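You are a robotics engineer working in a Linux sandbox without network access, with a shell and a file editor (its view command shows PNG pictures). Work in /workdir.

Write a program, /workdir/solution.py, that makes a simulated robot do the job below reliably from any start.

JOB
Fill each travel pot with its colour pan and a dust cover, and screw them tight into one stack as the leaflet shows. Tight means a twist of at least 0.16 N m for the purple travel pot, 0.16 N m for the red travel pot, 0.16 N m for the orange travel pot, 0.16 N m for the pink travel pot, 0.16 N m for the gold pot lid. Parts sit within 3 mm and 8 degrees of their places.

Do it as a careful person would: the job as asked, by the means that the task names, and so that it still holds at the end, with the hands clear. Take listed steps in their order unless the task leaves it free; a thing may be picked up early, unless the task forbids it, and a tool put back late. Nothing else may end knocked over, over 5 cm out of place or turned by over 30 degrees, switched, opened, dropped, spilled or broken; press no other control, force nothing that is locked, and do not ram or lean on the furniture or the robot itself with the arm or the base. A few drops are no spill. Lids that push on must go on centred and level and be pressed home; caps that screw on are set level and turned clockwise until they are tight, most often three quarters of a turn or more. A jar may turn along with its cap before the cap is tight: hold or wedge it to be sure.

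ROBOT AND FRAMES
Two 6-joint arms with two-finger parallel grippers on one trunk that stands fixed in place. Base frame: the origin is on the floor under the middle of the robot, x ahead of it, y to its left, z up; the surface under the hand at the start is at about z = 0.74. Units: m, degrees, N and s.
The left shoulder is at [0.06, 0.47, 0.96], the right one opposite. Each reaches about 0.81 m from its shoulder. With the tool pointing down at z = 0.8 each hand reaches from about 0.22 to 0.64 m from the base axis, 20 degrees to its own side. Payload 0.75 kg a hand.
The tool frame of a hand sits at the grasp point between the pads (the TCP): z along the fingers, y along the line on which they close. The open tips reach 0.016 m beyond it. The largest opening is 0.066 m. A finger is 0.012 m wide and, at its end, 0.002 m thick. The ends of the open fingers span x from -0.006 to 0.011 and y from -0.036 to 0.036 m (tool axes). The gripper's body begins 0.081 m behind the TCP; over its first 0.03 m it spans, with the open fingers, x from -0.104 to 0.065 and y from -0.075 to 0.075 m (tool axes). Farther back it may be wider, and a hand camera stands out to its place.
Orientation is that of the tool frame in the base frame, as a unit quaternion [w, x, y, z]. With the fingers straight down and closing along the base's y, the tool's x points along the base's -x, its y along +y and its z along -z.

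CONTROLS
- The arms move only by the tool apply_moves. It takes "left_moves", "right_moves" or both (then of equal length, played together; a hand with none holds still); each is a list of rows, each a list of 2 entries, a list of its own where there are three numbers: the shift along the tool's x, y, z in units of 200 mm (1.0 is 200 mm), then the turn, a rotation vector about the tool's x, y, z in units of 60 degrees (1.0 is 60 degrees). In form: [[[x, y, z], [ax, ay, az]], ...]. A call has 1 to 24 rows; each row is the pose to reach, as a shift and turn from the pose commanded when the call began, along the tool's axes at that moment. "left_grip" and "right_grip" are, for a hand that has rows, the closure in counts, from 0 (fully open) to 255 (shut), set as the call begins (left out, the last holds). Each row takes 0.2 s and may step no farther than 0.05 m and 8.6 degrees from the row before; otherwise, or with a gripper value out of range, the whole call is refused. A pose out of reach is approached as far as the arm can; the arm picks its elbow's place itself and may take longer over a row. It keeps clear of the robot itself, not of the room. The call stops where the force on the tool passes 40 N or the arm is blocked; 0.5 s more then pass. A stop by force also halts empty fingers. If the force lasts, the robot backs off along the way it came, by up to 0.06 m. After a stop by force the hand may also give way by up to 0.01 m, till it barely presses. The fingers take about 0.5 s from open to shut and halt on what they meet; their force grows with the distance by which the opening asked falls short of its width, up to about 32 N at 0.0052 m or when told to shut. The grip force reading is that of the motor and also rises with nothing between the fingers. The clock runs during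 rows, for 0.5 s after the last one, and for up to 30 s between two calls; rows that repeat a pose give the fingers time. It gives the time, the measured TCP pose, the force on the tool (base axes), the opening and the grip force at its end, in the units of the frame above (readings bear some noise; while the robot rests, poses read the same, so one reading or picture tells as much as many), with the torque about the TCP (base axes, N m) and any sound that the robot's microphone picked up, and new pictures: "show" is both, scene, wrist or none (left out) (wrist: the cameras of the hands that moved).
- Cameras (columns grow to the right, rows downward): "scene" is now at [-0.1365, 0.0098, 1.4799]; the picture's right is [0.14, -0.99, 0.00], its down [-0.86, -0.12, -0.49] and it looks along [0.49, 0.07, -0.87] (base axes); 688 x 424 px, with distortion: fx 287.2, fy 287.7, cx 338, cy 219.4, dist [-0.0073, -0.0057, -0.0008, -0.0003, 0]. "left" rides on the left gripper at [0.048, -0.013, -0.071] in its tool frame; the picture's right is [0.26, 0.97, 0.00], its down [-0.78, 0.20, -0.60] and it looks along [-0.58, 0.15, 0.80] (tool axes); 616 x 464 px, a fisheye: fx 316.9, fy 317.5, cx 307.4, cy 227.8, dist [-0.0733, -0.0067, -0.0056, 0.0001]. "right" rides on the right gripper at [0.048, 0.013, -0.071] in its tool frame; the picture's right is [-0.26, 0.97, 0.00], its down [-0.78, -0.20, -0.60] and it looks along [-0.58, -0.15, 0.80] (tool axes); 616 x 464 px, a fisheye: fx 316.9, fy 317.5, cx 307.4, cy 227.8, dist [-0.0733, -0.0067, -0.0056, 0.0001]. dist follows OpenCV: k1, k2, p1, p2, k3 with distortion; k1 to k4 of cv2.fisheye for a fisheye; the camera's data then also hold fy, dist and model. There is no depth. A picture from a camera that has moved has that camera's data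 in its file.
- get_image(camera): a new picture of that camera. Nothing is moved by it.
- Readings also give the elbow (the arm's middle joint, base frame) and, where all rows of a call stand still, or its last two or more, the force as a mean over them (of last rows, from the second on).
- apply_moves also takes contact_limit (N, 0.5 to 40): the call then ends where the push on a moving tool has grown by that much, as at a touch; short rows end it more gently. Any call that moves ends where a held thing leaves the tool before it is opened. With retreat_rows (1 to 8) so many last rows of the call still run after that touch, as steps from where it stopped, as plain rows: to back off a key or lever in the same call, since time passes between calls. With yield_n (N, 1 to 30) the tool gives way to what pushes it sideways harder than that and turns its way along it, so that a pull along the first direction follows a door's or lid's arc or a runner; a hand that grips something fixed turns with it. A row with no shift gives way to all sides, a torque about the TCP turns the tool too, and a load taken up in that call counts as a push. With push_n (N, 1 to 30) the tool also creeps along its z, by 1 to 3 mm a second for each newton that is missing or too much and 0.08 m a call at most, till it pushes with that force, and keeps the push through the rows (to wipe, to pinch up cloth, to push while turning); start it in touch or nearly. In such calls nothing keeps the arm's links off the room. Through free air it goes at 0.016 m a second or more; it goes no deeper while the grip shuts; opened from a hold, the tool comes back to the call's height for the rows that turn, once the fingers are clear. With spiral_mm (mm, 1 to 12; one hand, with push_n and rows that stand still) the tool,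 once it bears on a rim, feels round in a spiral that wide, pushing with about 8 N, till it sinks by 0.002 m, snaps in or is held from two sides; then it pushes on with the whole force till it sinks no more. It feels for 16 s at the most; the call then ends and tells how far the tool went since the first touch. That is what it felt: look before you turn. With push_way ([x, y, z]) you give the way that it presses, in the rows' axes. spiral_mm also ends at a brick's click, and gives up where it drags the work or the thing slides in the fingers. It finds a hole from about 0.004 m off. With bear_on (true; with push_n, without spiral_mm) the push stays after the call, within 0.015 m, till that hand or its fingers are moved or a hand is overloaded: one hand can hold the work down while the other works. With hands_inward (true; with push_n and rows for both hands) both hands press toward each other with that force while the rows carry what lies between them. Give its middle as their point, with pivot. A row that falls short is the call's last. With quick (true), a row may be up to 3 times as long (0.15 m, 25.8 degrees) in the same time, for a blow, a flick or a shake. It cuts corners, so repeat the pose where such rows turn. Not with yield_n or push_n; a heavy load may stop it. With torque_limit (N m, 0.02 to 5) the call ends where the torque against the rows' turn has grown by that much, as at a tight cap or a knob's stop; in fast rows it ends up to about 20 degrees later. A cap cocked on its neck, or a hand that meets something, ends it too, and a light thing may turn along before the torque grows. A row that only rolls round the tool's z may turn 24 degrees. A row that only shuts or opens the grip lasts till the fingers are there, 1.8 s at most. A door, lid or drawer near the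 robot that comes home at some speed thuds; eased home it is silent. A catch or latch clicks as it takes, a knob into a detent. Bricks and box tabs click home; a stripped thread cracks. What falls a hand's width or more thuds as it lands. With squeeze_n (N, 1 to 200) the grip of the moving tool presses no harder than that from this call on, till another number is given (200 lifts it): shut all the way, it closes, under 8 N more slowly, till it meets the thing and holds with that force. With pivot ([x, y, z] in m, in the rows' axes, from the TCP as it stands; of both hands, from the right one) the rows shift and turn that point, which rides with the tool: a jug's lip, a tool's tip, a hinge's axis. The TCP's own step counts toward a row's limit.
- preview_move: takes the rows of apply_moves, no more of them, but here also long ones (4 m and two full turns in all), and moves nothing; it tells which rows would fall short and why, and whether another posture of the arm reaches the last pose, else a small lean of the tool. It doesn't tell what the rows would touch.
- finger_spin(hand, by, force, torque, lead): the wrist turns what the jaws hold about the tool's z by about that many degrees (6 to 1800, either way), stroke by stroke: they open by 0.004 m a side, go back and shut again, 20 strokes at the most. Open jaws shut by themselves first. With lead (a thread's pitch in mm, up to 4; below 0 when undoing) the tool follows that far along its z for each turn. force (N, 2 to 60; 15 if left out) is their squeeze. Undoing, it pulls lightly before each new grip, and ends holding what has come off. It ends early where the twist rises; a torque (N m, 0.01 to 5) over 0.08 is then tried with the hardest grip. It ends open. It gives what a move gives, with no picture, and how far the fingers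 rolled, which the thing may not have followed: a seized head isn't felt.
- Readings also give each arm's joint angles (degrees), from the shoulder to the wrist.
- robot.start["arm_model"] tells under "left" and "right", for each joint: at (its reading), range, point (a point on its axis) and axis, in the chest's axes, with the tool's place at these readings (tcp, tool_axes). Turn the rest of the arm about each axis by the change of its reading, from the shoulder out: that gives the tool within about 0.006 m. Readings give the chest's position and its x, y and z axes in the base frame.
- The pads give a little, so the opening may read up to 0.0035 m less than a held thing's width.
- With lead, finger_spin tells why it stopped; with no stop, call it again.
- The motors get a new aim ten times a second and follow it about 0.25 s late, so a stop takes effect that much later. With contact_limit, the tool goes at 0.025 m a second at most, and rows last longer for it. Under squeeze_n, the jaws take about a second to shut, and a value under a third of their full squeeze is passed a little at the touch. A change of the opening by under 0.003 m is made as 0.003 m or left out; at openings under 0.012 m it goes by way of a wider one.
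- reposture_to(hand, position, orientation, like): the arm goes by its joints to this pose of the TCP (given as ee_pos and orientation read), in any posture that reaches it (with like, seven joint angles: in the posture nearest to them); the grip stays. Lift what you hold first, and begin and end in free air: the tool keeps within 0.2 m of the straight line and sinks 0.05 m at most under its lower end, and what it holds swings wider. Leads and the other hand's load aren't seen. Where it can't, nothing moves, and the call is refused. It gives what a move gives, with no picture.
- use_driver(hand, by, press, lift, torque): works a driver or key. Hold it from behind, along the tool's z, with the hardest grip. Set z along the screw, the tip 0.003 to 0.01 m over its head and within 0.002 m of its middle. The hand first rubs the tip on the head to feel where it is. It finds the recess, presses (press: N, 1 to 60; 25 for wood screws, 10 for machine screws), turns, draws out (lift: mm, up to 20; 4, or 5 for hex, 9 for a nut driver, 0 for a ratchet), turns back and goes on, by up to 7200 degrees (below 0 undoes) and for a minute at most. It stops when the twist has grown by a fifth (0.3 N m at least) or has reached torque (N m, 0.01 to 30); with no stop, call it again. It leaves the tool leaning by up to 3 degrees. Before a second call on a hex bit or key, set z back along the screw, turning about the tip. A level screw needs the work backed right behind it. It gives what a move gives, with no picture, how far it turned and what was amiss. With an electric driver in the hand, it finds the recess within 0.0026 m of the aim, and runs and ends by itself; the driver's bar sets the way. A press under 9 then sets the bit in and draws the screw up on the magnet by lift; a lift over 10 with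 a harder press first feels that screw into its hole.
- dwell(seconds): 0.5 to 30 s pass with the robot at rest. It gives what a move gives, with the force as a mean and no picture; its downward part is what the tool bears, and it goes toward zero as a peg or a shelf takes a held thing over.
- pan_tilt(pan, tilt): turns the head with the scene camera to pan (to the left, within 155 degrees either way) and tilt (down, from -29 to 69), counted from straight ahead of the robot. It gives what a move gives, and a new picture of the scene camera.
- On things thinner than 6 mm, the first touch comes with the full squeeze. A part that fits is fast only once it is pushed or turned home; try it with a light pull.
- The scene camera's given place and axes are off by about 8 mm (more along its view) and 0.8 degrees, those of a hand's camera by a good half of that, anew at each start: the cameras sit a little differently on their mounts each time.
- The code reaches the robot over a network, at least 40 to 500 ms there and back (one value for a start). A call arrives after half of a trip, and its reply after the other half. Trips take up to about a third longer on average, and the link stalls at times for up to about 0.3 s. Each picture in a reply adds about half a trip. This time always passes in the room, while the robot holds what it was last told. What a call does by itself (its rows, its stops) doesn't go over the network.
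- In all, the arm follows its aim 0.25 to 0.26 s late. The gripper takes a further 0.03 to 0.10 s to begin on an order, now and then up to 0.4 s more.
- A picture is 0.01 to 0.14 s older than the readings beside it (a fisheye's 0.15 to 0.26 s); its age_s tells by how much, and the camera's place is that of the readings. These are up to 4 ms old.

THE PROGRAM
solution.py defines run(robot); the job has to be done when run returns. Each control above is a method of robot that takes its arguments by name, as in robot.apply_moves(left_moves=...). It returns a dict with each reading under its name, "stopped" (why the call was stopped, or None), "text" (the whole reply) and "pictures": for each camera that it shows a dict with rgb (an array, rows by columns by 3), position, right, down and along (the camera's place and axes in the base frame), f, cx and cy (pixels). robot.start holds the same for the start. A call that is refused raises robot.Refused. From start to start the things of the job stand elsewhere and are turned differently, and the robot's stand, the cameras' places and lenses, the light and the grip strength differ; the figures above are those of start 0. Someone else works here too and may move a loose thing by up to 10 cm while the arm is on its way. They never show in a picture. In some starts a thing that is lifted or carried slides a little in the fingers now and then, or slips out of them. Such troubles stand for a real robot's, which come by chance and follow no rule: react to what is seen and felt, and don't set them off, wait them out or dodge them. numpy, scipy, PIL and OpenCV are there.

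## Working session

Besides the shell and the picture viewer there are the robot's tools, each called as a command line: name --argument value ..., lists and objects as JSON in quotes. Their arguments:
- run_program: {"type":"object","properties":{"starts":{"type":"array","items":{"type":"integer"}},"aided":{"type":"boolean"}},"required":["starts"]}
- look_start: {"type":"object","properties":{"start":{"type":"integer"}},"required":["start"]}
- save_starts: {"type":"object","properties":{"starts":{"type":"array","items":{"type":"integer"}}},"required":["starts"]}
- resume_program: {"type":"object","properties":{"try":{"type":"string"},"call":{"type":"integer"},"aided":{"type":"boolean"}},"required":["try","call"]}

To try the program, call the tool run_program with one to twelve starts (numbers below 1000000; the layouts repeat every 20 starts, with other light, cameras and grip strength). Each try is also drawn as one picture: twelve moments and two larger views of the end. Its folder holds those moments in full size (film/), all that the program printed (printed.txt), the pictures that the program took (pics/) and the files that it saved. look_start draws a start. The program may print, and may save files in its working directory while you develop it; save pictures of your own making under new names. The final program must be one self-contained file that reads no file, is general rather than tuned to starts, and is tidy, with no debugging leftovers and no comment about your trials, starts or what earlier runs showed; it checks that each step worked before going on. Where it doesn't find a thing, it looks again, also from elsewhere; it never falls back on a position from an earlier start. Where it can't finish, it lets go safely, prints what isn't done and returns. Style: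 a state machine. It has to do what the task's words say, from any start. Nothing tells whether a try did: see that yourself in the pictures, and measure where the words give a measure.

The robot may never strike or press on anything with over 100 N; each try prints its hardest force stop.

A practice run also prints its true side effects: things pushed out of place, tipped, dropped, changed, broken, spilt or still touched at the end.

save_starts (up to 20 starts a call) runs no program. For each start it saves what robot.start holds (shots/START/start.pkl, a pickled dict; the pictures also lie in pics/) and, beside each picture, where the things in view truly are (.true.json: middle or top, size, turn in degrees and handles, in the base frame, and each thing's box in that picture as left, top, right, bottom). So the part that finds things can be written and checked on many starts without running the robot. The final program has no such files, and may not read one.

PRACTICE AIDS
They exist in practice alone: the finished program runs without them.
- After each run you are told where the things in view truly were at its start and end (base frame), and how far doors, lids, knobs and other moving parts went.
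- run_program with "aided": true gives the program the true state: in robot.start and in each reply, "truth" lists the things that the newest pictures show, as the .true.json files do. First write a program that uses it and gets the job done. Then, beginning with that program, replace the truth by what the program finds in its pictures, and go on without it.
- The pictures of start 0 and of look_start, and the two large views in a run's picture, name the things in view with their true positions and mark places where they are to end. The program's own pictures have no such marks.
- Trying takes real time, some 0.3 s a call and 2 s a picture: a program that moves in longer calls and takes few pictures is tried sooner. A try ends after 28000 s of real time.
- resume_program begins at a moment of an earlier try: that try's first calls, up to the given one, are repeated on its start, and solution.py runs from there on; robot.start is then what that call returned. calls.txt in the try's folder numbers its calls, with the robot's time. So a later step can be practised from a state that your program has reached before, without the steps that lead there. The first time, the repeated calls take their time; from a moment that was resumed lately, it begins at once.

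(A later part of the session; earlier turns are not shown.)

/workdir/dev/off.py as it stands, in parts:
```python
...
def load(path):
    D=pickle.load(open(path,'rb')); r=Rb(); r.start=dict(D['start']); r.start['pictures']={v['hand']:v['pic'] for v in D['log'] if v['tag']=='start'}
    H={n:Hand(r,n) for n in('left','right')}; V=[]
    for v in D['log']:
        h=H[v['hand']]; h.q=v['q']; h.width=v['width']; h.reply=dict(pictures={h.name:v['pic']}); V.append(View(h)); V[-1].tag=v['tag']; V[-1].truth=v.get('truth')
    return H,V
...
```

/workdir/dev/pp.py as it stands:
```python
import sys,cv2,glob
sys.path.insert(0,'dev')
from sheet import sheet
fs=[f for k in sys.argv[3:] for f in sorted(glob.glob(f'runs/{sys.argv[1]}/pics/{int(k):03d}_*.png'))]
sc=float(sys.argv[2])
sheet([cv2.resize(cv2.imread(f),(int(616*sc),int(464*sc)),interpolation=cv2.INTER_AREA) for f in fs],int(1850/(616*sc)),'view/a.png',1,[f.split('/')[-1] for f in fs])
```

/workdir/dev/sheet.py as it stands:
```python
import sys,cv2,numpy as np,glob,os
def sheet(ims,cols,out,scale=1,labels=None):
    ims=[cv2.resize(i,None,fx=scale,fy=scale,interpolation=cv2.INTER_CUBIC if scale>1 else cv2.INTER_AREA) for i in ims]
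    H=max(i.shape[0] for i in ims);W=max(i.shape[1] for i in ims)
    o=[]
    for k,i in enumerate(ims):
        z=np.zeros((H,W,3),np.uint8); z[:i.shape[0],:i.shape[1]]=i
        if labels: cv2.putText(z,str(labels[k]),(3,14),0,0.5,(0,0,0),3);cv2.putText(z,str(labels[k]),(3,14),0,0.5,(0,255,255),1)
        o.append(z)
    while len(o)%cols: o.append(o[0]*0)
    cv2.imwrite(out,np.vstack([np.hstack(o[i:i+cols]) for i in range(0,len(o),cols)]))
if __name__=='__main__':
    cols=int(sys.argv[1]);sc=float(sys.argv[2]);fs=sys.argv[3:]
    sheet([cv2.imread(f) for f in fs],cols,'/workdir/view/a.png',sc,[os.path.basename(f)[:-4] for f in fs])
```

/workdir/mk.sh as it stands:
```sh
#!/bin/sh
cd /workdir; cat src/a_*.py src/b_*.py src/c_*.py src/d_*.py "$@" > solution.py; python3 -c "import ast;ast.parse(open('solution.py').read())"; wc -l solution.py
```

```bash
cd /workdir; python3 dev/sum.py 038 'WIND|TROUBLE|failed' | sed 's/WIND_BACK/W/; s/NOTE//g' | cut -c1-260
```

```text
== runs/038_start405/trace.txt
TRY_THREAD0  find_top failed
W0 |  force 21.8 look False 0.6 0.5 0.4 0.5 0.2 0.4 0.5 0.4 0.6 0.3 0.3 0.7 0.5 0.6 0.4 0.3 0.6 0.5  full force 22.0
W0 |  force 21.6 look False 0.8 2.0 2.4 3.4
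W3 |  force 15.2 look False 0.5 0.5 0.6 0.7 0.9 0.5 0.5 0.8 0.7 0.6 0.5 0.7 0.6 0.6 1.6 1.8 1.9 2.4 2.3 2.2 1.9 2.3 1.3  full force 16.5
W3 | held0.76 d(-7.2,2.9) a(-1.4,0.3)  force 15.2 look True
W6 |  force 12.5 look False 0.5 0.2 0.7 0.7 0.4 0.3 0.7 0.3 0.6 0.7 0.8 0.4 0.6 0.7 1.2 2.2 1.4 2.0 1.2  full force 12.8
W6 | held0.94 d(-3.8,4.2) a(1.9,-0.6)  force 12.9 look True 2.9 3.1 2.1 2.5 1.9  full force 13.2
W6 | held0.97 d(-4.2,1.4) a(0.8,-1.1)  force 12.6 look True
W9 |  force 16.5 look False 0.8 0.5 0.8 0.5 0.9 0.9 0.7 0.5 0.6 0.6 0.5 0.6 0.8 0.9 0.9 1.2 2.3 2.3 2.5  full force 17.0
W9 |  force 16.9 look False 2.5 3.2 2.7 2.3 1.9 3.3
W12 |  force 15.3 look False 0.6 0.6 0.6 0.5 0.2 0.8 0.4 0.5 0.8 0.9 0.9 0.9 0.6 0.6 0.7 0.6 0.7 1.4  full force 15.3
W12 |  force 15.6 look False 1.9 2.0 2.3 2.3 1.9 2.3 3.0 2.0  full force 13.3
W12 | held0.88 d(-4.6,0.3) a(0.3,-3.5)  force 14.9 look True
== runs/038_start413/trace.txt
W0 |  force 19.0 look False 0.8 0.8 0.6 0.7 0.4 0.5 0.3 0.5 0.6 0.2 0.7 0.8 0.7 0.5 0.7 2.3 2.2 3.8
W3 |  force 16.1 look False 0.8 0.7 0.8 0.6 0.6 0.7 0.6 0.3 0.8 0.6 0.7 0.6 0.6 1.3 2.6 2.8 2.7 2.8 3.3 1.9 3.4
TRY_THREAD6  find_top failed
W6  force 13.6 look False 0.5 0.5 0.8 0.7 0.8 0.2 0.6 0.5 0.5 0.6 0.5 0.3 0.6 0.7 0.8 0.3 0.5 0.3  full force 13.6
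W6 |  force 13.3 look False 0.7 0.6 0.7 0.8 0.5 0.6 0.4 0.5 0.4 0.8 2.3 2.6 2.3 2.3 2.4 2.1 2.8 2.5 1.7  full force 13.9
W6 | held0.95 d(0.6,2.6) a(0.6,-0.1)  force 13.5 look True
W9 |  force 16.5 look False 0.6 0.6 0.7 0.8 0.8 0.6 0.4 0.5 0.5 0.5 0.5 0.3 0.5 0.5 1.4 2.0 2.2 2.2 3.2 1.9 3.0 1.7  full force 15.8
W9 | held0.98 d(0.8,1.6) a(-0.5,0.1)  force 16.3 look True
W12 |  force 14.9 look False 0.5 0.6 0.3 0.5 0.4 0.7 0.5 0.3 0.4 0.3 0.4 0.4 0.1 0.5 2.1 1.3 1.8 2.3 2.1 3.0 2.9 2.0 1.6  full force 14.2
W12 | held1.00 d(1.2,1.6) a(0.0,-1.8)  force 15.6 look True
== runs/038_start422/trace.txt
W0 |  force 19.7 look False 0.2 0.4 0.4 0.1 0.3 0.1 0.1 0.3 0.6 0.4 0.7 0.4 0.6 1.9 1.9 2.2 3.2 4.3
W3 |  force 15.0 look False 0.5 0.6 0.8 0.7 0.4 0.6 0.2 0.6 0.7 0.6 0.6 0.9 0.3 1.3 1.9 2.7 3.6
W6 |  force 12.2 look False 0.5 0.6 0.5 0.5 0.7 0.7 0.6 0.4 0.5 0.7 0.7 0.2 0.5 1.7 2.1 2.1 3.0 4.2
W9 |  force 17.4 look False 0.8 1.0 0.5 0.7 0.4 0.6 0.6 0.5 0.5 0.8 0.7 0.9 0.6 2.1 2.6 2.6 4.6
W12 |  force 14.5 look False 1.1 1.0 1.0 0.8 0.7 0.6 0.7 0.6 0.9 0.7 0.8 0.4 0.6 0.9 2.5 2.6 3.3 3.0 2.6 4.2
```

```bash
cd /workdir; ./mk.sh; python3 -m pyflakes solution.py 2>/dev/null | head; awk 'length>140' solution.py | wc -l; grep -n -i "open(\|truth\|pickle\|debug\|trial" solution.py; md5sum solution.py
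```

```text
1429 solution.py
0
615:    trials = view.pixels(points - shifts[:, None], hand.nominal_mount)
616:    contrast = (sample(grey, trials + 3 * outward) - sample(grey, trials - 3 * outward)).mean(axis=1)
8911f50ff5356495440b05736109e94c  solution.py
```

run_program --starts '[423,424,425,426,427,428,429,430,431,432,433,434]'

```text
start 423: the program ran to its end; ended at 973 s after 494 calls; force stops 0; side effects: none; picture: runs/039_start423/film.png
truly, at the start (base frame, m): black balm pot middle [0.492, -0.104, 0.756], turned -143.0 degrees; purple colour pan middle [0.606, -0.157, 0.745], turned 73.0 degrees; dust cover middle [0.58, -0.336, 0.745], turned -105.0 degrees; red colour pan middle [0.506, -0.354, 0.745], turned -25.0 degrees; dust cover middle [0.392, -0.396, 0.745], turned 26.0 degrees; orange colour pan middle [0.505, -0.204, 0.745], turned -151.0 degrees; dust cover middle [0.404, 0.02, 0.745], turned 11.0 degrees; pink colour pan middle [0.317, -0.165, 0.745], turned -23.0 degrees; dust cover middle [0.481, -0.286, 0.745], turned 149.0 degrees; purple travel pot middle [0.397, -0.133, 0.756], turned 12.0 degrees; red travel pot middle [0.588, -0.022, 0.756], turned 122.0 degrees; orange travel pot middle [0.376, 0.09, 0.756], turned -80.0 degrees; pink travel pot middle [0.336, -0.019, 0.756], turned -1.0 degrees; gold pot lid middle [0.553, 0.062, 0.746], turned 9.0 degrees; micellar water bottle middle [0.378, -0.47, 0.791], turned -90.0 degrees; white bottle cap middle [0.448, -0.47, 0.749], turned -90.0 degrees
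truly, at the end (base frame, m): black balm pot middle [0.45, -0.08, 0.756], turned 137.0 degrees; purple travel pot middle [0.45, -0.08, 0.781], turned -110.0 degrees; red travel pot middle [0.45, -0.08, 0.806], turned -9.0 degrees; orange travel pot middle [0.45, -0.08, 0.831], turned 154.0 degrees; pink travel pot middle [0.45, -0.08, 0.857], turned -63.0 degrees; gold pot lid middle [0.45, -0.08, 0.872], turned -72.0 degrees; micellar water bottle middle [0.378, -0.47, 0.791], turned -90.0 degrees; white bottle cap middle [0.448, -0.47, 0.749], turned -90.0 degrees; cotton pad jar middle [0.528, -0.465, 0.773], turned -90.0 degrees; pink lip cream middle [0.513, 0.505, 0.773], turned -98.0 degrees; toss basket middle [0.558, 0.385, 0.768], turned -90.0 degrees; purple lip cream middle [0.513, 0.57, 0.773], turned -88.0 degrees; brown lip cream middle [0.588, 0.505, 0.789], turned -83.0 degrees; bamboo caddy middle [0.478, -0.625, 0.756], turned -90.0 degrees; orange lip cream middle [0.588, 0.57, 0.789], turned -93.0 degrees
Trouble after 11 of 13 steps: stopped in row 10 (right hand): the held thing left the tool; the commanded pose is now the measured one
The stack is filled and tight.

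start 424: the program ran to its end; ended at 959 s after 502 calls; force stops 0; side effects: none; picture: runs/039_start424/film.png
truly, at the start (base frame, m): black balm pot middle [0.491, -0.159, 0.756], turned 6.0 degrees; purple colour pan middle [0.356, -0.276, 0.745], turned 111.0 degrees; dust cover middle [0.471, -0.064, 0.745], turned -139.0 degrees; red colour pan middle [0.342, 0.077, 0.745], turned 115.0 degrees; dust cover middle [0.371, -0.071, 0.745], turned 166.0 degrees; orange colour pan middle [0.4, 0.166, 0.745], turned 105.0 degrees; dust cover middle [0.561, -0.126, 0.745], turned 149.0 degrees; pink colour pan middle [0.304, -0.149, 0.745], turned -99.0 degrees; dust cover middle [0.376, -0.175, 0.745], turned 67.0 degrees; purple travel pot middle [0.319, 0.189, 0.756], turned 2.0 degrees; red travel pot middle [0.471, 0.089, 0.756], turned -134.0 degrees; orange travel pot middle [0.579, 0.012, 0.756], turned 72.0 degrees; pink travel pot middle [0.583, 0.133, 0.756], turned 144.0 degrees; gold pot lid middle [0.504, 0.184, 0.746], turned -8.0 degrees; micellar water bottle middle [0.328, -0.37, 0.791], turned -90.0 degrees; white bottle cap middle [0.398, -0.37, 0.749], turned -90.0 degrees
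truly, at the end (base frame, m): black balm pot middle [0.378, -0.054, 0.756], turned -99.0 degrees; purple travel pot middle [0.378, -0.054, 0.781], turned 144.0 degrees; red travel pot middle [0.378, -0.054, 0.806], turned 65.0 degrees; orange travel pot middle [0.378, -0.054, 0.831], turned 63.0 degrees; pink travel pot middle [0.378, -0.054, 0.857], turned 20.0 degrees; gold pot lid middle [0.378, -0.054, 0.872], turned -177.0 degrees; micellar water bottle middle [0.328, -0.37, 0.791], turned -90.0 degrees; white bottle cap middle [0.398, -0.37, 0.749], turned -90.0 degrees; cotton pad jar middle [0.478, -0.365, 0.773], turned -90.0 degrees; bamboo caddy middle [0.428, -0.525, 0.756], turned -90.0 degrees; toss basket middle [0.508, 0.485, 0.768], turned -90.0 degrees; bamboo jar lid middle [0.568, -0.36, 0.747], turned -90.0 degrees; purple lip cream middle [0.463, 0.67, 0.773], turned -88.0 degrees; face brush middle [0.623, -0.46, 0.787], turned -90.0 degrees
The stack is filled and tight.

start 425: the program ran to its end; ended at 864 s after 443 calls; force stops 0; side effects: none; picture: runs/039_start425/film.png
truly, at the start (base frame, m): black balm pot middle [0.514, -0.066, 0.756], turned 19.0 degrees; purple colour pan middle [0.609, -0.292, 0.745], turned -166.0 degrees; dust cover middle [0.357, -0.004, 0.745], turned 12.0 degrees; red colour pan middle [0.406, -0.253, 0.745], turned 143.0 degrees; dust cover middle [0.498, -0.287, 0.745], turned 130.0 degrees; orange colour pan middle [0.327, -0.347, 0.745], turned -113.0 degrees; dust cover middle [0.628, -0.136, 0.745], turned 68.0 degrees; pink colour pan middle [0.487, -0.215, 0.745], turned -109.0 degrees; dust cover middle [0.338, -0.098, 0.745], turned -47.0 degrees; purple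 travel pot middle [0.332, 0.064, 0.756], turned -98.0 degrees; red travel pot middle [0.53, 0.096, 0.756], turned -75.0 degrees; orange travel pot middle [0.415, -0.166, 0.756], turned -21.0 degrees; pink travel pot middle [0.573, 0.02, 0.756], turned 2.0 degrees; gold pot lid middle [0.433, 0.062, 0.746], turned 93.0 degrees; micellar water bottle middle [0.378, -0.47, 0.791], turned -90.0 degrees; cotton pad jar middle [0.528, -0.465, 0.773], turned -90.0 degrees
truly, at the end (base frame, m): black balm pot middle [0.443, -0.088, 0.756], turned -106.0 degrees; purple travel pot middle [0.443, -0.088, 0.781], turned 88.0 degrees; red travel pot middle [0.443, -0.088, 0.806], turned 149.0 degrees; orange travel pot middle [0.443, -0.088, 0.831], turned -108.0 degrees; pink travel pot middle [0.443, -0.088, 0.857], turned -130.0 degrees; gold pot lid middle [0.443, -0.088, 0.872], turned -8.0 degrees; micellar water bottle middle [0.378, -0.47, 0.791], turned -90.0 degrees; white bottle cap middle [0.448, -0.47, 0.749], turned -90.0 degrees; pink lip cream middle [0.513, 0.505, 0.773], turned -98.0 degrees; cotton pad jar middle [0.528, -0.465, 0.773], turned -90.0 degrees; toss basket middle [0.558, 0.385, 0.768], turned -90.0 degrees; purple lip cream middle [0.513, 0.57, 0.773], turned -88.0 degrees; brown lip cream middle [0.588, 0.505, 0.789], turned -83.0 degrees; bamboo caddy middle [0.478, -0.625, 0.756], turned -90.0 degrees; orange lip cream middle [0.588, 0.57, 0.789], turned -93.0 degrees
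The stack is filled and tight.

start 426: the program ran to its end; ended at 912 s after 455 calls; force stops 0; side effects: none; picture: runs/039_start426/film.png
truly, at the start (base frame, m): black balm pot middle [0.349, 0.034, 0.756], turned 28.0 degrees; purple colour pan middle [0.422, -0.055, 0.745], turned 53.0 degrees; dust cover middle [0.412, -0.146, 0.745], turned -176.0 degrees; red colour pan middle [0.356, -0.055, 0.745], turned 4.0 degrees; dust cover middle [0.277, 0.115, 0.745], turned -16.0 degrees; orange colour pan middle [0.592, 0.071, 0.745], turned -89.0 degrees; dust cover middle [0.473, 0.087, 0.745], turned -162.0 degrees; pink colour pan middle [0.482, -0.168, 0.745], turned -116.0 degrees; dust cover middle [0.325, -0.136, 0.745], turned 107.0 degrees; purple travel pot middle [0.399, 0.143, 0.756], turned 86.0 degrees; red travel pot middle [0.497, 0.169, 0.756], turned -33.0 degrees; orange travel pot middle [0.31, 0.196, 0.756], turned -34.0 degrees; pink travel pot middle [0.298, 0.29, 0.756], turned -95.0 degrees; gold pot lid middle [0.517, -0.013, 0.746], turned -142.0 degrees; toss basket middle [0.508, 0.535, 0.768], turned -90.0 degrees; micellar water bottle middle [0.328, -0.32, 0.791], turned -90.0 degrees
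truly, at the end (base frame, m): black balm pot middle [0.369, 0.064, 0.756], turned -120.0 degrees; purple travel pot middle [0.369, 0.064, 0.781], turned -104.0 degrees; red travel pot middle [0.369, 0.064, 0.806], turned -171.0 degrees; orange travel pot middle [0.369, 0.064, 0.831], turned -154.0 degrees; pink travel pot middle [0.369, 0.064, 0.857], turned 149.0 degrees; gold pot lid middle [0.369, 0.064, 0.872], turned 174.0 degrees; micellar water bottle middle [0.328, -0.32, 0.791], turned -90.0 degrees; white bottle cap middle [0.398, -0.32, 0.749], turned -90.0 degrees; bamboo caddy middle [0.428, -0.475, 0.756], turned -90.0 degrees; cotton pad jar middle [0.478, -0.315, 0.773], turned -90.0 degrees; toss basket middle [0.508, 0.535, 0.768], turned -90.0 degrees; pink lip cream middle [0.463, 0.655, 0.773], turned -98.0 degrees; bamboo jar lid middle [0.568, -0.31, 0.747], turned -90.0 degrees; face brush middle [0.623, -0.41, 0.787], turned -90.0 degrees
The stack is filled and tight.

start 427: the program ran to its end; ended at 1119 s after 480 calls; force stops 0; side effects: none; picture: runs/039_start427/film.png
truly, at the start (base frame, m): black balm pot middle [0.56, -0.201, 0.756], turned 18.0 degrees; purple colour pan middle [0.32, -0.055, 0.745], turned 93.0 degrees; dust cover middle [0.43, -0.078, 0.745], turned 81.0 degrees; red colour pan middle [0.304, -0.137, 0.745], turned 69.0 degrees; dust cover middle [0.372, 0.045, 0.745], turned 9.0 degrees; orange colour pan middle [0.401, -0.196, 0.745], turned 131.0 degrees; dust cover middle [0.312, -0.297, 0.745], turned -166.0 degrees; pink colour pan middle [0.567, -0.076, 0.745], turned 133.0 degrees; dust cover middle [0.468, -0.174, 0.745], turned -36.0 degrees; purple travel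 pot middle [0.416, 0.123, 0.756], turned -9.0 degrees; red travel pot middle [0.539, 0.134, 0.756], turned 8.0 degrees; orange travel pot middle [0.581, 0.06, 0.756], turned -103.0 degrees; pink travel pot middle [0.294, 0.087, 0.756], turned 130.0 degrees; gold pot lid middle [0.45, 0.022, 0.746], turned -82.0 degrees; cotton pad jar middle [0.478, -0.415, 0.773], turned -90.0 degrees; micellar water bottle middle [0.328, -0.42, 0.791], turned -90.0 degrees
truly, at the end (base frame, m): black balm pot middle [0.419, -0.082, 0.756], turned -119.0 degrees; purple travel pot middle [0.419, -0.082, 0.781], turned 132.0 degrees; red travel pot middle [0.419, -0.082, 0.806], turned 169.0 degrees; orange travel pot middle [0.419, -0.082, 0.831], turned 148.0 degrees; pink travel pot middle [0.419, -0.082, 0.857], turned 28.0 degrees; gold pot lid middle [0.419, -0.082, 0.872], turned 168.0 degrees; micellar water bottle middle [0.328, -0.42, 0.791], turned -90.0 degrees; white bottle cap middle [0.398, -0.42, 0.749], turned -90.0 degrees; cotton pad jar middle [0.478, -0.415, 0.773], turned -90.0 degrees; pink lip cream middle [0.463, 0.555, 0.773], turned -98.0 degrees; toss basket middle [0.508, 0.435, 0.768], turned -90.0 degrees; bamboo caddy middle [0.428, -0.575, 0.756], turned -90.0 degrees; purple lip cream middle [0.463, 0.62, 0.773], turned -88.0 degrees; brown lip cream middle [0.538, 0.555, 0.789], turned -83.0 degrees; bamboo jar lid middle [0.568, -0.41, 0.747], turned -90.0 degrees; orange lip cream middle [0.538, 0.62, 0.789], turned -93.0 degrees
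Trouble after 4 of 13 steps: no proper hold
The stack is filled and tight.

start 428: the program ran to its end; ended at 930 s after 462 calls; force stops 0; side effects: none; picture: runs/039_start428/film.png
truly, at the start (base frame, m): black balm pot middle [0.41, -0.052, 0.756], turned 32.0 degrees; purple colour pan middle [0.423, -0.148, 0.745], turned 53.0 degrees; dust cover middle [0.547, -0.153, 0.745], turned 95.0 degrees; red colour pan middle [0.289, -0.237, 0.745], turned 3.0 degrees; dust cover middle [0.451, -0.261, 0.745], turned -98.0 degrees; orange colour pan middle [0.307, -0.035, 0.745], turned -106.0 degrees; dust cover middle [0.379, -0.283, 0.745], turned 93.0 degrees; pink colour pan middle [0.486, -0.073, 0.745], turned 67.0 degrees; dust cover middle [0.411, 0.045, 0.745], turned 12.0 degrees; purple travel pot middle [0.285, -0.123, 0.756], turned 97.0 degrees; red travel pot middle [0.576, 0.11, 0.756], turned 10.0 degrees; orange travel pot middle [0.453, 0.149, 0.756], turned -143.0 degrees; pink travel pot middle [0.573, -0.041, 0.756], turned -89.0 degrees; gold pot lid middle [0.3, 0.084, 0.746], turned 117.0 degrees; micellar water bottle middle [0.328, -0.37, 0.791], turned -90.0 degrees; white bottle cap middle [0.398, -0.37, 0.749], turned -90.0 degrees
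truly, at the end (base frame, m): black balm pot middle [0.391, -0.143, 0.756], turned -77.0 degrees; purple travel pot middle [0.391, -0.143, 0.781], turned -49.0 degrees; red travel pot middle [0.391, -0.143, 0.806], turned -145.0 degrees; orange travel pot middle [0.391, -0.143, 0.831], turned 80.0 degrees; pink travel pot middle [0.391, -0.143, 0.857], turned -124.0 degrees; gold pot lid middle [0.391, -0.143, 0.872], turned 55.0 degrees; micellar water bottle middle [0.328, -0.37, 0.791], turned -90.0 degrees; white bottle cap middle [0.398, -0.37, 0.749], turned -90.0 degrees; cotton pad jar middle [0.478, -0.365, 0.773], turned -90.0 degrees; bamboo caddy middle [0.428, -0.525, 0.756], turned -90.0 degrees; toss basket middle [0.508, 0.485, 0.768], turned -90.0 degrees; bamboo jar lid middle [0.568, -0.36, 0.747], turned -90.0 degrees; purple lip cream middle [0.463, 0.67, 0.773], turned -88.0 degrees; face brush middle [0.623, -0.46, 0.787], turned -90.0 degrees
The stack is filled and tight.

start 429: the program ran to its end; ended at 1136 s after 489 calls; force stops 0; side effects: none; picture: runs/039_start429/film.png
truly, at the start (base frame, m): black balm pot middle [0.5, 0.074, 0.756], turned 18.0 degrees; purple colour pan middle [0.728, -0.324, 0.745], turned 169.0 degrees; dust cover middle [0.641, -0.14, 0.745], turned -56.0 degrees; red colour pan middle [0.399, -0.202, 0.745], turned 164.0 degrees; dust cover middle [0.416, -0.033, 0.745], turned -137.0 degrees; orange colour pan middle [0.663, -0.278, 0.745], turned -22.0 degrees; dust cover middle [0.594, -0.035, 0.745], turned -179.0 degrees; pink colour pan middle [0.531, -0.282, 0.745], turned -162.0 degrees; dust cover middle [0.644, 0.075, 0.745], turned 165.0 degrees; purple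 travel pot middle [0.532, 0.182, 0.756], turned 133.0 degrees; red travel pot middle [0.562, -0.114, 0.756], turned 146.0 degrees; orange travel pot middle [0.466, -0.12, 0.756], turned 111.0 degrees; pink travel pot middle [0.403, 0.074, 0.756], turned -153.0 degrees; gold pot lid middle [0.375, -0.107, 0.746], turned 86.0 degrees; micellar water bottle middle [0.428, -0.42, 0.791], turned -90.0 degrees; white bottle cap middle [0.498, -0.42, 0.749], turned -90.0 degrees
truly, at the end (base frame, m): black balm pot middle [0.384, -0.168, 0.756], turned 25.0 degrees; purple travel pot middle [0.384, -0.168, 0.781], turned 4.0 degrees; red travel pot middle [0.384, -0.168, 0.806], turned 102.0 degrees; orange travel pot middle [0.384, -0.168, 0.831], turned 25.0 degrees; pink travel pot middle [0.384, -0.168, 0.857], turned 146.0 degrees; gold pot lid middle [0.384, -0.168, 0.872], turned 46.0 degrees; micellar water bottle middle [0.428, -0.42, 0.791], turned -90.0 degrees; white bottle cap middle [0.498, -0.42, 0.749], turned -90.0 degrees; cotton pad jar middle [0.578, -0.415, 0.773], turned -90.0 degrees; pink lip cream middle [0.563, 0.555, 0.773], turned -98.0 degrees; toss basket middle [0.608, 0.435, 0.768], turned -90.0 degrees; bamboo caddy middle [0.528, -0.575, 0.756], turned -90.0 degrees
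The stack is filled and tight.

start 430: the program ran to its end; ended at 942 s after 457 calls; force stops 0; side effects: none; picture: runs/039_start430/film.png
truly, at the start (base frame, m): black balm pot middle [0.459, 0.011, 0.756], turned -76.0 degrees; purple colour pan middle [0.555, 0.026, 0.745], turned 1.0 degrees; dust cover middle [0.515, -0.316, 0.745], turned 55.0 degrees; red colour pan middle [0.543, -0.055, 0.745], turned -125.0 degrees; dust cover middle [0.317, -0.257, 0.745], turned -105.0 degrees; orange colour pan middle [0.545, -0.136, 0.745], turned -149.0 degrees; dust cover middle [0.307, -0.054, 0.745], turned -28.0 degrees; pink colour pan middle [0.501, -0.197, 0.745], turned -77.0 degrees; dust cover middle [0.408, -0.067, 0.745], turned -131.0 degrees; purple travel pot middle [0.339, 0.121, 0.756], turned 132.0 degrees; red travel pot middle [0.472, 0.184, 0.756], turned 100.0 degrees; orange travel pot middle [0.401, -0.178, 0.756], turned 65.0 degrees; pink travel pot middle [0.629, 0.167, 0.756], turned 179.0 degrees; gold pot lid middle [0.308, -0.161, 0.746], turned -50.0 degrees; toss basket middle [0.508, 0.435, 0.768], turned -90.0 degrees; micellar water bottle middle [0.328, -0.42, 0.791], turned -90.0 degrees
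truly, at the end (base frame, m): black balm pot middle [0.408, -0.05, 0.756], turned 31.0 degrees; dust cover middle [0.409, -0.05, 0.867], turned 123.0 degrees; pink colour pan middle [0.409, -0.049, 0.856], turned -105.0 degrees; purple travel pot middle [0.408, -0.05, 0.781], turned -129.0 degrees; red travel pot middle [0.408, -0.05, 0.806], turned -164.0 degrees; orange travel pot middle [0.408, -0.05, 0.831], turned -57.0 degrees; pink travel pot middle [0.408, -0.05, 0.857], turned 11.0 degrees; gold pot lid middle [0.408, -0.05, 0.872], turned -86.0 degrees; micellar water bottle middle [0.328, -0.42, 0.791], turned -90.0 degrees; white bottle cap middle [0.398, -0.42, 0.749], turned -90.0 degrees; cotton pad jar middle [0.478, -0.415, 0.773], turned -90.0 degrees; toss basket middle [0.508, 0.435, 0.768], turned -90.0 degrees; pink lip cream middle [0.463, 0.555, 0.773], turned -98.0 degrees; bamboo caddy middle [0.428, -0.575, 0.756], turned -90.0 degrees; purple lip cream middle [0.463, 0.62, 0.773], turned -88.0 degrees; brown lip cream middle [0.538, 0.555, 0.789], turned -83.0 degrees
The stack is filled and tight.

start 431: the program ran to its end; ended at 922 s after 481 calls; force stops 0; side effects: none; picture: runs/039_start431/film.png
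truly, at the start (base frame, m): black balm pot middle [0.611, -0.08, 0.756], turned 53.0 degrees; purple colour pan middle [0.447, -0.147, 0.745], turned -80.0 degrees; dust cover middle [0.595, 0.043, 0.745], turned 125.0 degrees; red colour pan middle [0.489, 0.054, 0.745], turned -95.0 degrees; dust cover middle [0.454, -0.214, 0.745], turned -136.0 degrees; orange colour pan middle [0.334, -0.081, 0.745], turned 141.0 degrees; dust cover middle [0.589, -0.186, 0.745], turned 27.0 degrees; pink colour pan middle [0.352, -0.273, 0.745], turned 73.0 degrees; dust cover middle [0.559, -0.268, 0.745], turned -178.0 degrees; purple travel pot middle [0.477, -0.301, 0.756], turned -169.0 degrees; red travel pot middle [0.393, 0.031, 0.756], turned -12.0 degrees; orange travel pot middle [0.477, -0.029, 0.756], turned -83.0 degrees; pink travel pot middle [0.373, 0.14, 0.756], turned -65.0 degrees; gold pot lid middle [0.472, 0.128, 0.746], turned 81.0 degrees; cotton pad jar middle [0.528, -0.415, 0.773], turned -90.0 degrees; micellar water bottle middle [0.378, -0.42, 0.791], turned -90.0 degrees
truly, at the end (base frame, m): black balm pot middle [0.339, -0.189, 0.756], turned 18.0 degrees; purple travel pot middle [0.339, -0.189, 0.781], turned 161.0 degrees; red travel pot middle [0.339, -0.189, 0.806], turned -83.0 degrees; orange travel pot middle [0.339, -0.189, 0.831], turned -130.0 degrees; pink travel pot middle [0.339, -0.189, 0.857], turned -130.0 degrees; gold pot lid middle [0.339, -0.189, 0.872], turned 16.0 degrees; micellar water bottle middle [0.378, -0.42, 0.791], turned -90.0 degrees; white bottle cap middle [0.448, -0.42, 0.749], turned -90.0 degrees; cotton pad jar middle [0.528, -0.415, 0.773], turned -90.0 degrees; pink lip cream middle [0.513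, 0.555, 0.773], turned -98.0 degrees; toss basket middle [0.558, 0.435, 0.768], turned -90.0 degrees; bamboo caddy middle [0.478, -0.575, 0.756], turned -90.0 degrees; brown lip cream middle [0.588, 0.555, 0.789], turned -83.0 degrees
The stack is filled and tight.

start 432: the program ran to its end; ended at 960 s after 464 calls; force stops 0; side effects: none; picture: runs/039_start432/film.png
truly, at the start (base frame, m): black balm pot middle [0.391, -0.158, 0.756], turned 6.0 degrees; purple colour pan middle [0.532, -0.006, 0.745], turned 137.0 degrees; dust cover middle [0.353, 0.181, 0.745], turned -87.0 degrees; red colour pan middle [0.392, 0.083, 0.745], turned 68.0 degrees; dust cover middle [0.587, -0.099, 0.745], turned -171.0 degrees; orange colour pan middle [0.29, -0.079, 0.745], turned 167.0 degrees; dust cover middle [0.523, -0.11, 0.745], turned -81.0 degrees; pink colour pan middle [0.312, 0.09, 0.745], turned -36.0 degrees; dust cover middle [0.384, -0.068, 0.745], turned 23.0 degrees; purple travel pot middle [0.559, 0.233, 0.756], turned 59.0 degrees; red travel pot middle [0.467, 0.082, 0.756], turned -125.0 degrees; orange travel pot middle [0.424, 0.231, 0.756], turned -162.0 degrees; pink travel pot middle [0.3, 0.268, 0.756], turned -179.0 degrees; gold pot lid middle [0.418, 0.345, 0.746], turned 141.0 degrees; micellar water bottle middle [0.328, -0.27, 0.791], turned -90.0 degrees; white bottle cap middle [0.398, -0.27, 0.749], turned -90.0 degrees
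truly, at the end (base frame, m): black balm pot middle [0.349, 0.176, 0.756], turned 62.0 degrees; purple travel pot middle [0.349, 0.176, 0.781], turned -22.0 degrees; red travel pot middle [0.349, 0.176, 0.806], turned -177.0 degrees; orange travel pot middle [0.349, 0.176, 0.831], turned 112.0 degrees; pink travel pot middle [0.349, 0.176, 0.857], turned 117.0 degrees; gold pot lid middle [0.349, 0.176, 0.872], turned 82.0 degrees; micellar water bottle middle [0.328, -0.27, 0.791], turned -90.0 degrees; white bottle cap middle [0.398, -0.27, 0.749], turned -90.0 degrees; bamboo caddy middle [0.428, -0.425, 0.756], turned -90.0 degrees; cotton pad jar middle [0.478, -0.265, 0.773], turned -90.0 degrees; toss basket middle [0.508, 0.585, 0.768], turned -90.0 degrees; bamboo jar lid middle [0.568, -0.26, 0.747], turned -90.0 degrees; face brush middle [0.623, -0.36, 0.787], turned -90.0 degrees; pink lip cream middle [0.463, 0.705, 0.773], turned -98.0 degrees
The stack is filled and tight.

start 433: the program ran to its end; ended at 919 s after 492 calls; force stops 0; side effects: none; picture: runs/039_start433/film.png
truly, at the start (base frame, m): black balm pot middle [0.549, -0.209, 0.756], turned -29.0 degrees; purple colour pan middle [0.289, -0.193, 0.745], turned -6.0 degrees; dust cover middle [0.302, -0.258, 0.745], turned -85.0 degrees; red colour pan middle [0.294, -0.097, 0.745], turned -43.0 degrees; dust cover middle [0.384, -0.21, 0.745], turned 122.0 degrees; orange colour pan middle [0.569, -0.308, 0.745], turned -165.0 degrees; dust cover middle [0.394, 0.055, 0.745], turned 50.0 degrees; pink colour pan middle [0.595, 0.095, 0.745], turned -143.0 degrees; dust cover middle [0.452, -0.167, 0.745], turned -48.0 degrees; purple travel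 pot middle [0.325, 0.137, 0.756], turned 159.0 degrees; red travel pot middle [0.481, 0.087, 0.756], turned 7.0 degrees; orange travel pot middle [0.589, 0.0, 0.756], turned -92.0 degrees; pink travel pot middle [0.407, -0.022, 0.756], turned 54.0 degrees; gold pot lid middle [0.59, -0.1, 0.746], turned 154.0 degrees; micellar water bottle middle [0.328, -0.47, 0.791], turned -90.0 degrees; cotton pad jar middle [0.478, -0.465, 0.773], turned -90.0 degrees
truly, at the end (base frame, m): black balm pot middle [0.384, -0.049, 0.756], turned -171.0 degrees; dust cover middle [0.384, -0.049, 0.867], turned -17.0 degrees; purple travel pot middle [0.384, -0.049, 0.781], turned -72.0 degrees; red travel pot middle [0.384, -0.049, 0.806], turned -145.0 degrees; orange travel pot middle [0.384, -0.049, 0.831], turned -162.0 degrees; pink travel pot middle [0.384, -0.049, 0.857], turned -103.0 degrees; gold pot lid middle [0.384, -0.049, 0.872], turned 118.0 degrees; micellar water bottle middle [0.328, -0.47, 0.791], turned -90.0 degrees; white bottle cap middle [0.398, -0.47, 0.749], turned -90.0 degrees; pink lip cream middle [0.463, 0.505, 0.773], turned -98.0 degrees; cotton pad jar middle [0.478, -0.465, 0.773], turned -90.0 degrees; toss basket middle [0.508, 0.385, 0.768], turned -90.0 degrees; brown lip cream middle [0.538, 0.505, 0.789], turned -83.0 degrees; bamboo caddy middle [0.428, -0.625, 0.756], turned -90.0 degrees; bamboo jar lid middle [0.568, -0.46, 0.747], turned -90.0 degrees
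The stack is filled and tight.

start 434: the program ran to its end; ended at 1066 s after 475 calls; force stops 0; side effects: none; picture: runs/039_start434/film.png
truly, at the start (base frame, m): black balm pot middle [0.508, -0.052, 0.756], turned -179.0 degrees; purple colour pan middle [0.447, -0.123, 0.745], turned 118.0 degrees; dust cover middle [0.348, -0.264, 0.745], turned -99.0 degrees; red colour pan middle [0.592, -0.276, 0.745], turned -48.0 degrees; dust cover middle [0.617, -0.11, 0.745], turned -67.0 degrees; orange colour pan middle [0.474, -0.261, 0.745], turned -175.0 degrees; dust cover middle [0.486, 0.023, 0.745], turned 169.0 degrees; pink colour pan middle [0.413, -0.062, 0.745], turned -80.0 degrees; dust cover middle [0.391, 0.027, 0.745], turned -55.0 degrees; purple travel pot middle [0.543, -0.167, 0.756], turned 76.0 degrees; red travel pot middle [0.61, 0.087, 0.756], turned -77.0 degrees; orange travel pot middle [0.513, 0.133, 0.756], turned -46.0 degrees; pink travel pot middle [0.375, 0.111, 0.756], turned -66.0 degrees; gold pot lid middle [0.6, 0.011, 0.746], turned 6.0 degrees; micellar water bottle middle [0.378, -0.42, 0.791], turned -90.0 degrees; white bottle cap middle [0.448, -0.42, 0.749], turned -90.0 degrees
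truly, at the end (base frame, m): black balm pot middle [0.347, -0.156, 0.756], turned 127.0 degrees; purple travel pot middle [0.347, -0.156, 0.781], turned 2.0 degrees; red travel pot middle [0.347, -0.156, 0.806], turned -174.0 degrees; orange travel pot middle [0.347, -0.156, 0.831], turned -144.0 degrees; pink travel pot middle [0.347, -0.156, 0.857], turned -141.0 degrees; gold pot lid middle [0.347, -0.156, 0.872], turned -77.0 degrees; micellar water bottle middle [0.378, -0.42, 0.791], turned -90.0 degrees; white bottle cap middle [0.448, -0.42, 0.749], turned -90.0 degrees; cotton pad jar middle [0.528, -0.415, 0.773], turned -90.0 degrees; pink lip cream middle [0.513, 0.555, 0.773], turned -98.0 degrees; toss basket middle [0.558, 0.435, 0.768], turned -90.0 degrees; bamboo caddy middle [0.478, -0.575, 0.756], turned -90.0 degrees; purple lip cream middle [0.513, 0.62, 0.773], turned -88.0 degrees; brown lip cream middle [0.588, 0.555, 0.789], turned -83.0 degrees
The stack is filled and tight.
```

```bash
cd /workdir; cp solution.py solution_v7.py; ls runs/039_start423/pics/*.png | sed 's/.*\///' | tail -26 | tr '\n' ' '; echo; ls runs/039_start427/pics/*.png | sed 's/.*\///' | sed -n 20,50p | tr '\n' ' '; ls runs/039_start423
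```

```text
416_right.png 417_right.png 425_right.png 435_right.png 436_right.png 441_right.png 446_right.png 448_left.png 449_left.png 450_left.png 451_left.png 453_left.png 455_right.png 456_right.png 457_right.png 458_right.png 461_right.png 462_right.png 467_right.png 476_right.png 479_left.png 485_left.png 490_right.png 496_right.png 510_right.png 547_right.png 
063_right.png 073_right.png 125_right.png 127_right.png 132_right.png 140_right.png 141_right.png 145_right.png 151_right.png 153_left.png 159_left.png 165_right.png 172_right.png 227_right.png 230_right.png 237_right.png 239_left.png 241_left.png 242_left.png 243_left.png 245_left.png 247_right.png 249_right.png 250_right.png 251_right.png 253_right.png 254_right.png 259_right.png 264_right.png 265_right.png 269_right.png calls.txt
film
film.png
pics
printed.txt
solution.py
```

View /workdir/runs/039_start423/film.png

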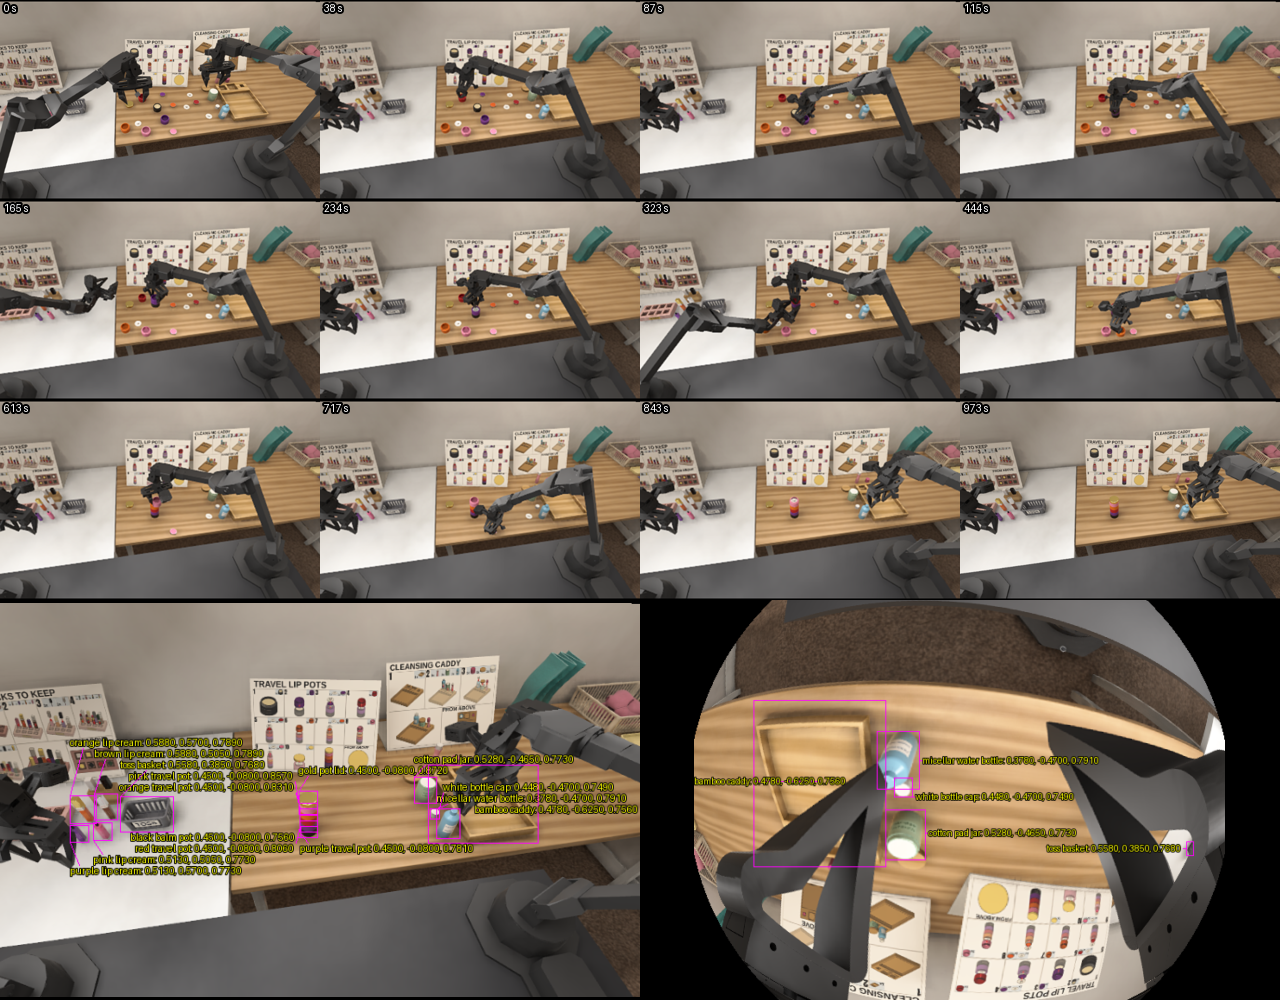

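```bash
cd /workdir; cat > dev/x6.py <<'E'
import sys,cv2,glob,json,numpy as np
rows=[]
for r in sorted(glob.glob(f'runs/{sys.argv[1]}*')):
    fs=sorted(glob.glob(r+'/pics/*_[lr]*.png'),key=lambda f:int(f.split('/')[-1].split('_')[0]))
    J=[json.load(open(f[:-4]+'.json')) for f in fs]
    P=np.array([j['position'] for j in J]); end=P[-1]
    T=[]
    for f,p in zip(fs,P):
        if np.hypot(*(p-end)[:2])<0.06 and f[-8:]==fs[-1][-8:]:
            im=cv2.imread(f); 
            mid=im[230:300,300:345].reshape(-1,3)
            x=300 if 'right' in f else 315
            T.append(cv2.resize(im[0:150,x-75:x+75],(62,62),interpolation=cv2.INTER_AREA))
    T=T[-29:]; T=[np.zeros_like(T[0])]*(29-len(T))+T
    row=np.hstack(T); cv2.putText(row,r[-3:],(2,14),0,0.5,(0,255,255),1); rows.append(row)
cv2.imwrite('view/b.png',np.vstack(rows))
E
python3 dev/x6.py 039; python3 dev/pp.py 039_start423 0.5 436 441 446 456 457 462; cp view/a.png view/c.png; python3 dev/pp.py 039_start427 0.5 230 237 247 250 251 254; python3 -c "
import cv2,numpy as np
a,b=cv2.imread('view/c.png'),cv2.imread('view/a.png'); cv2.imwrite('view/a.png',np.vstack([a,b]))"
```

```text
(no output)
```

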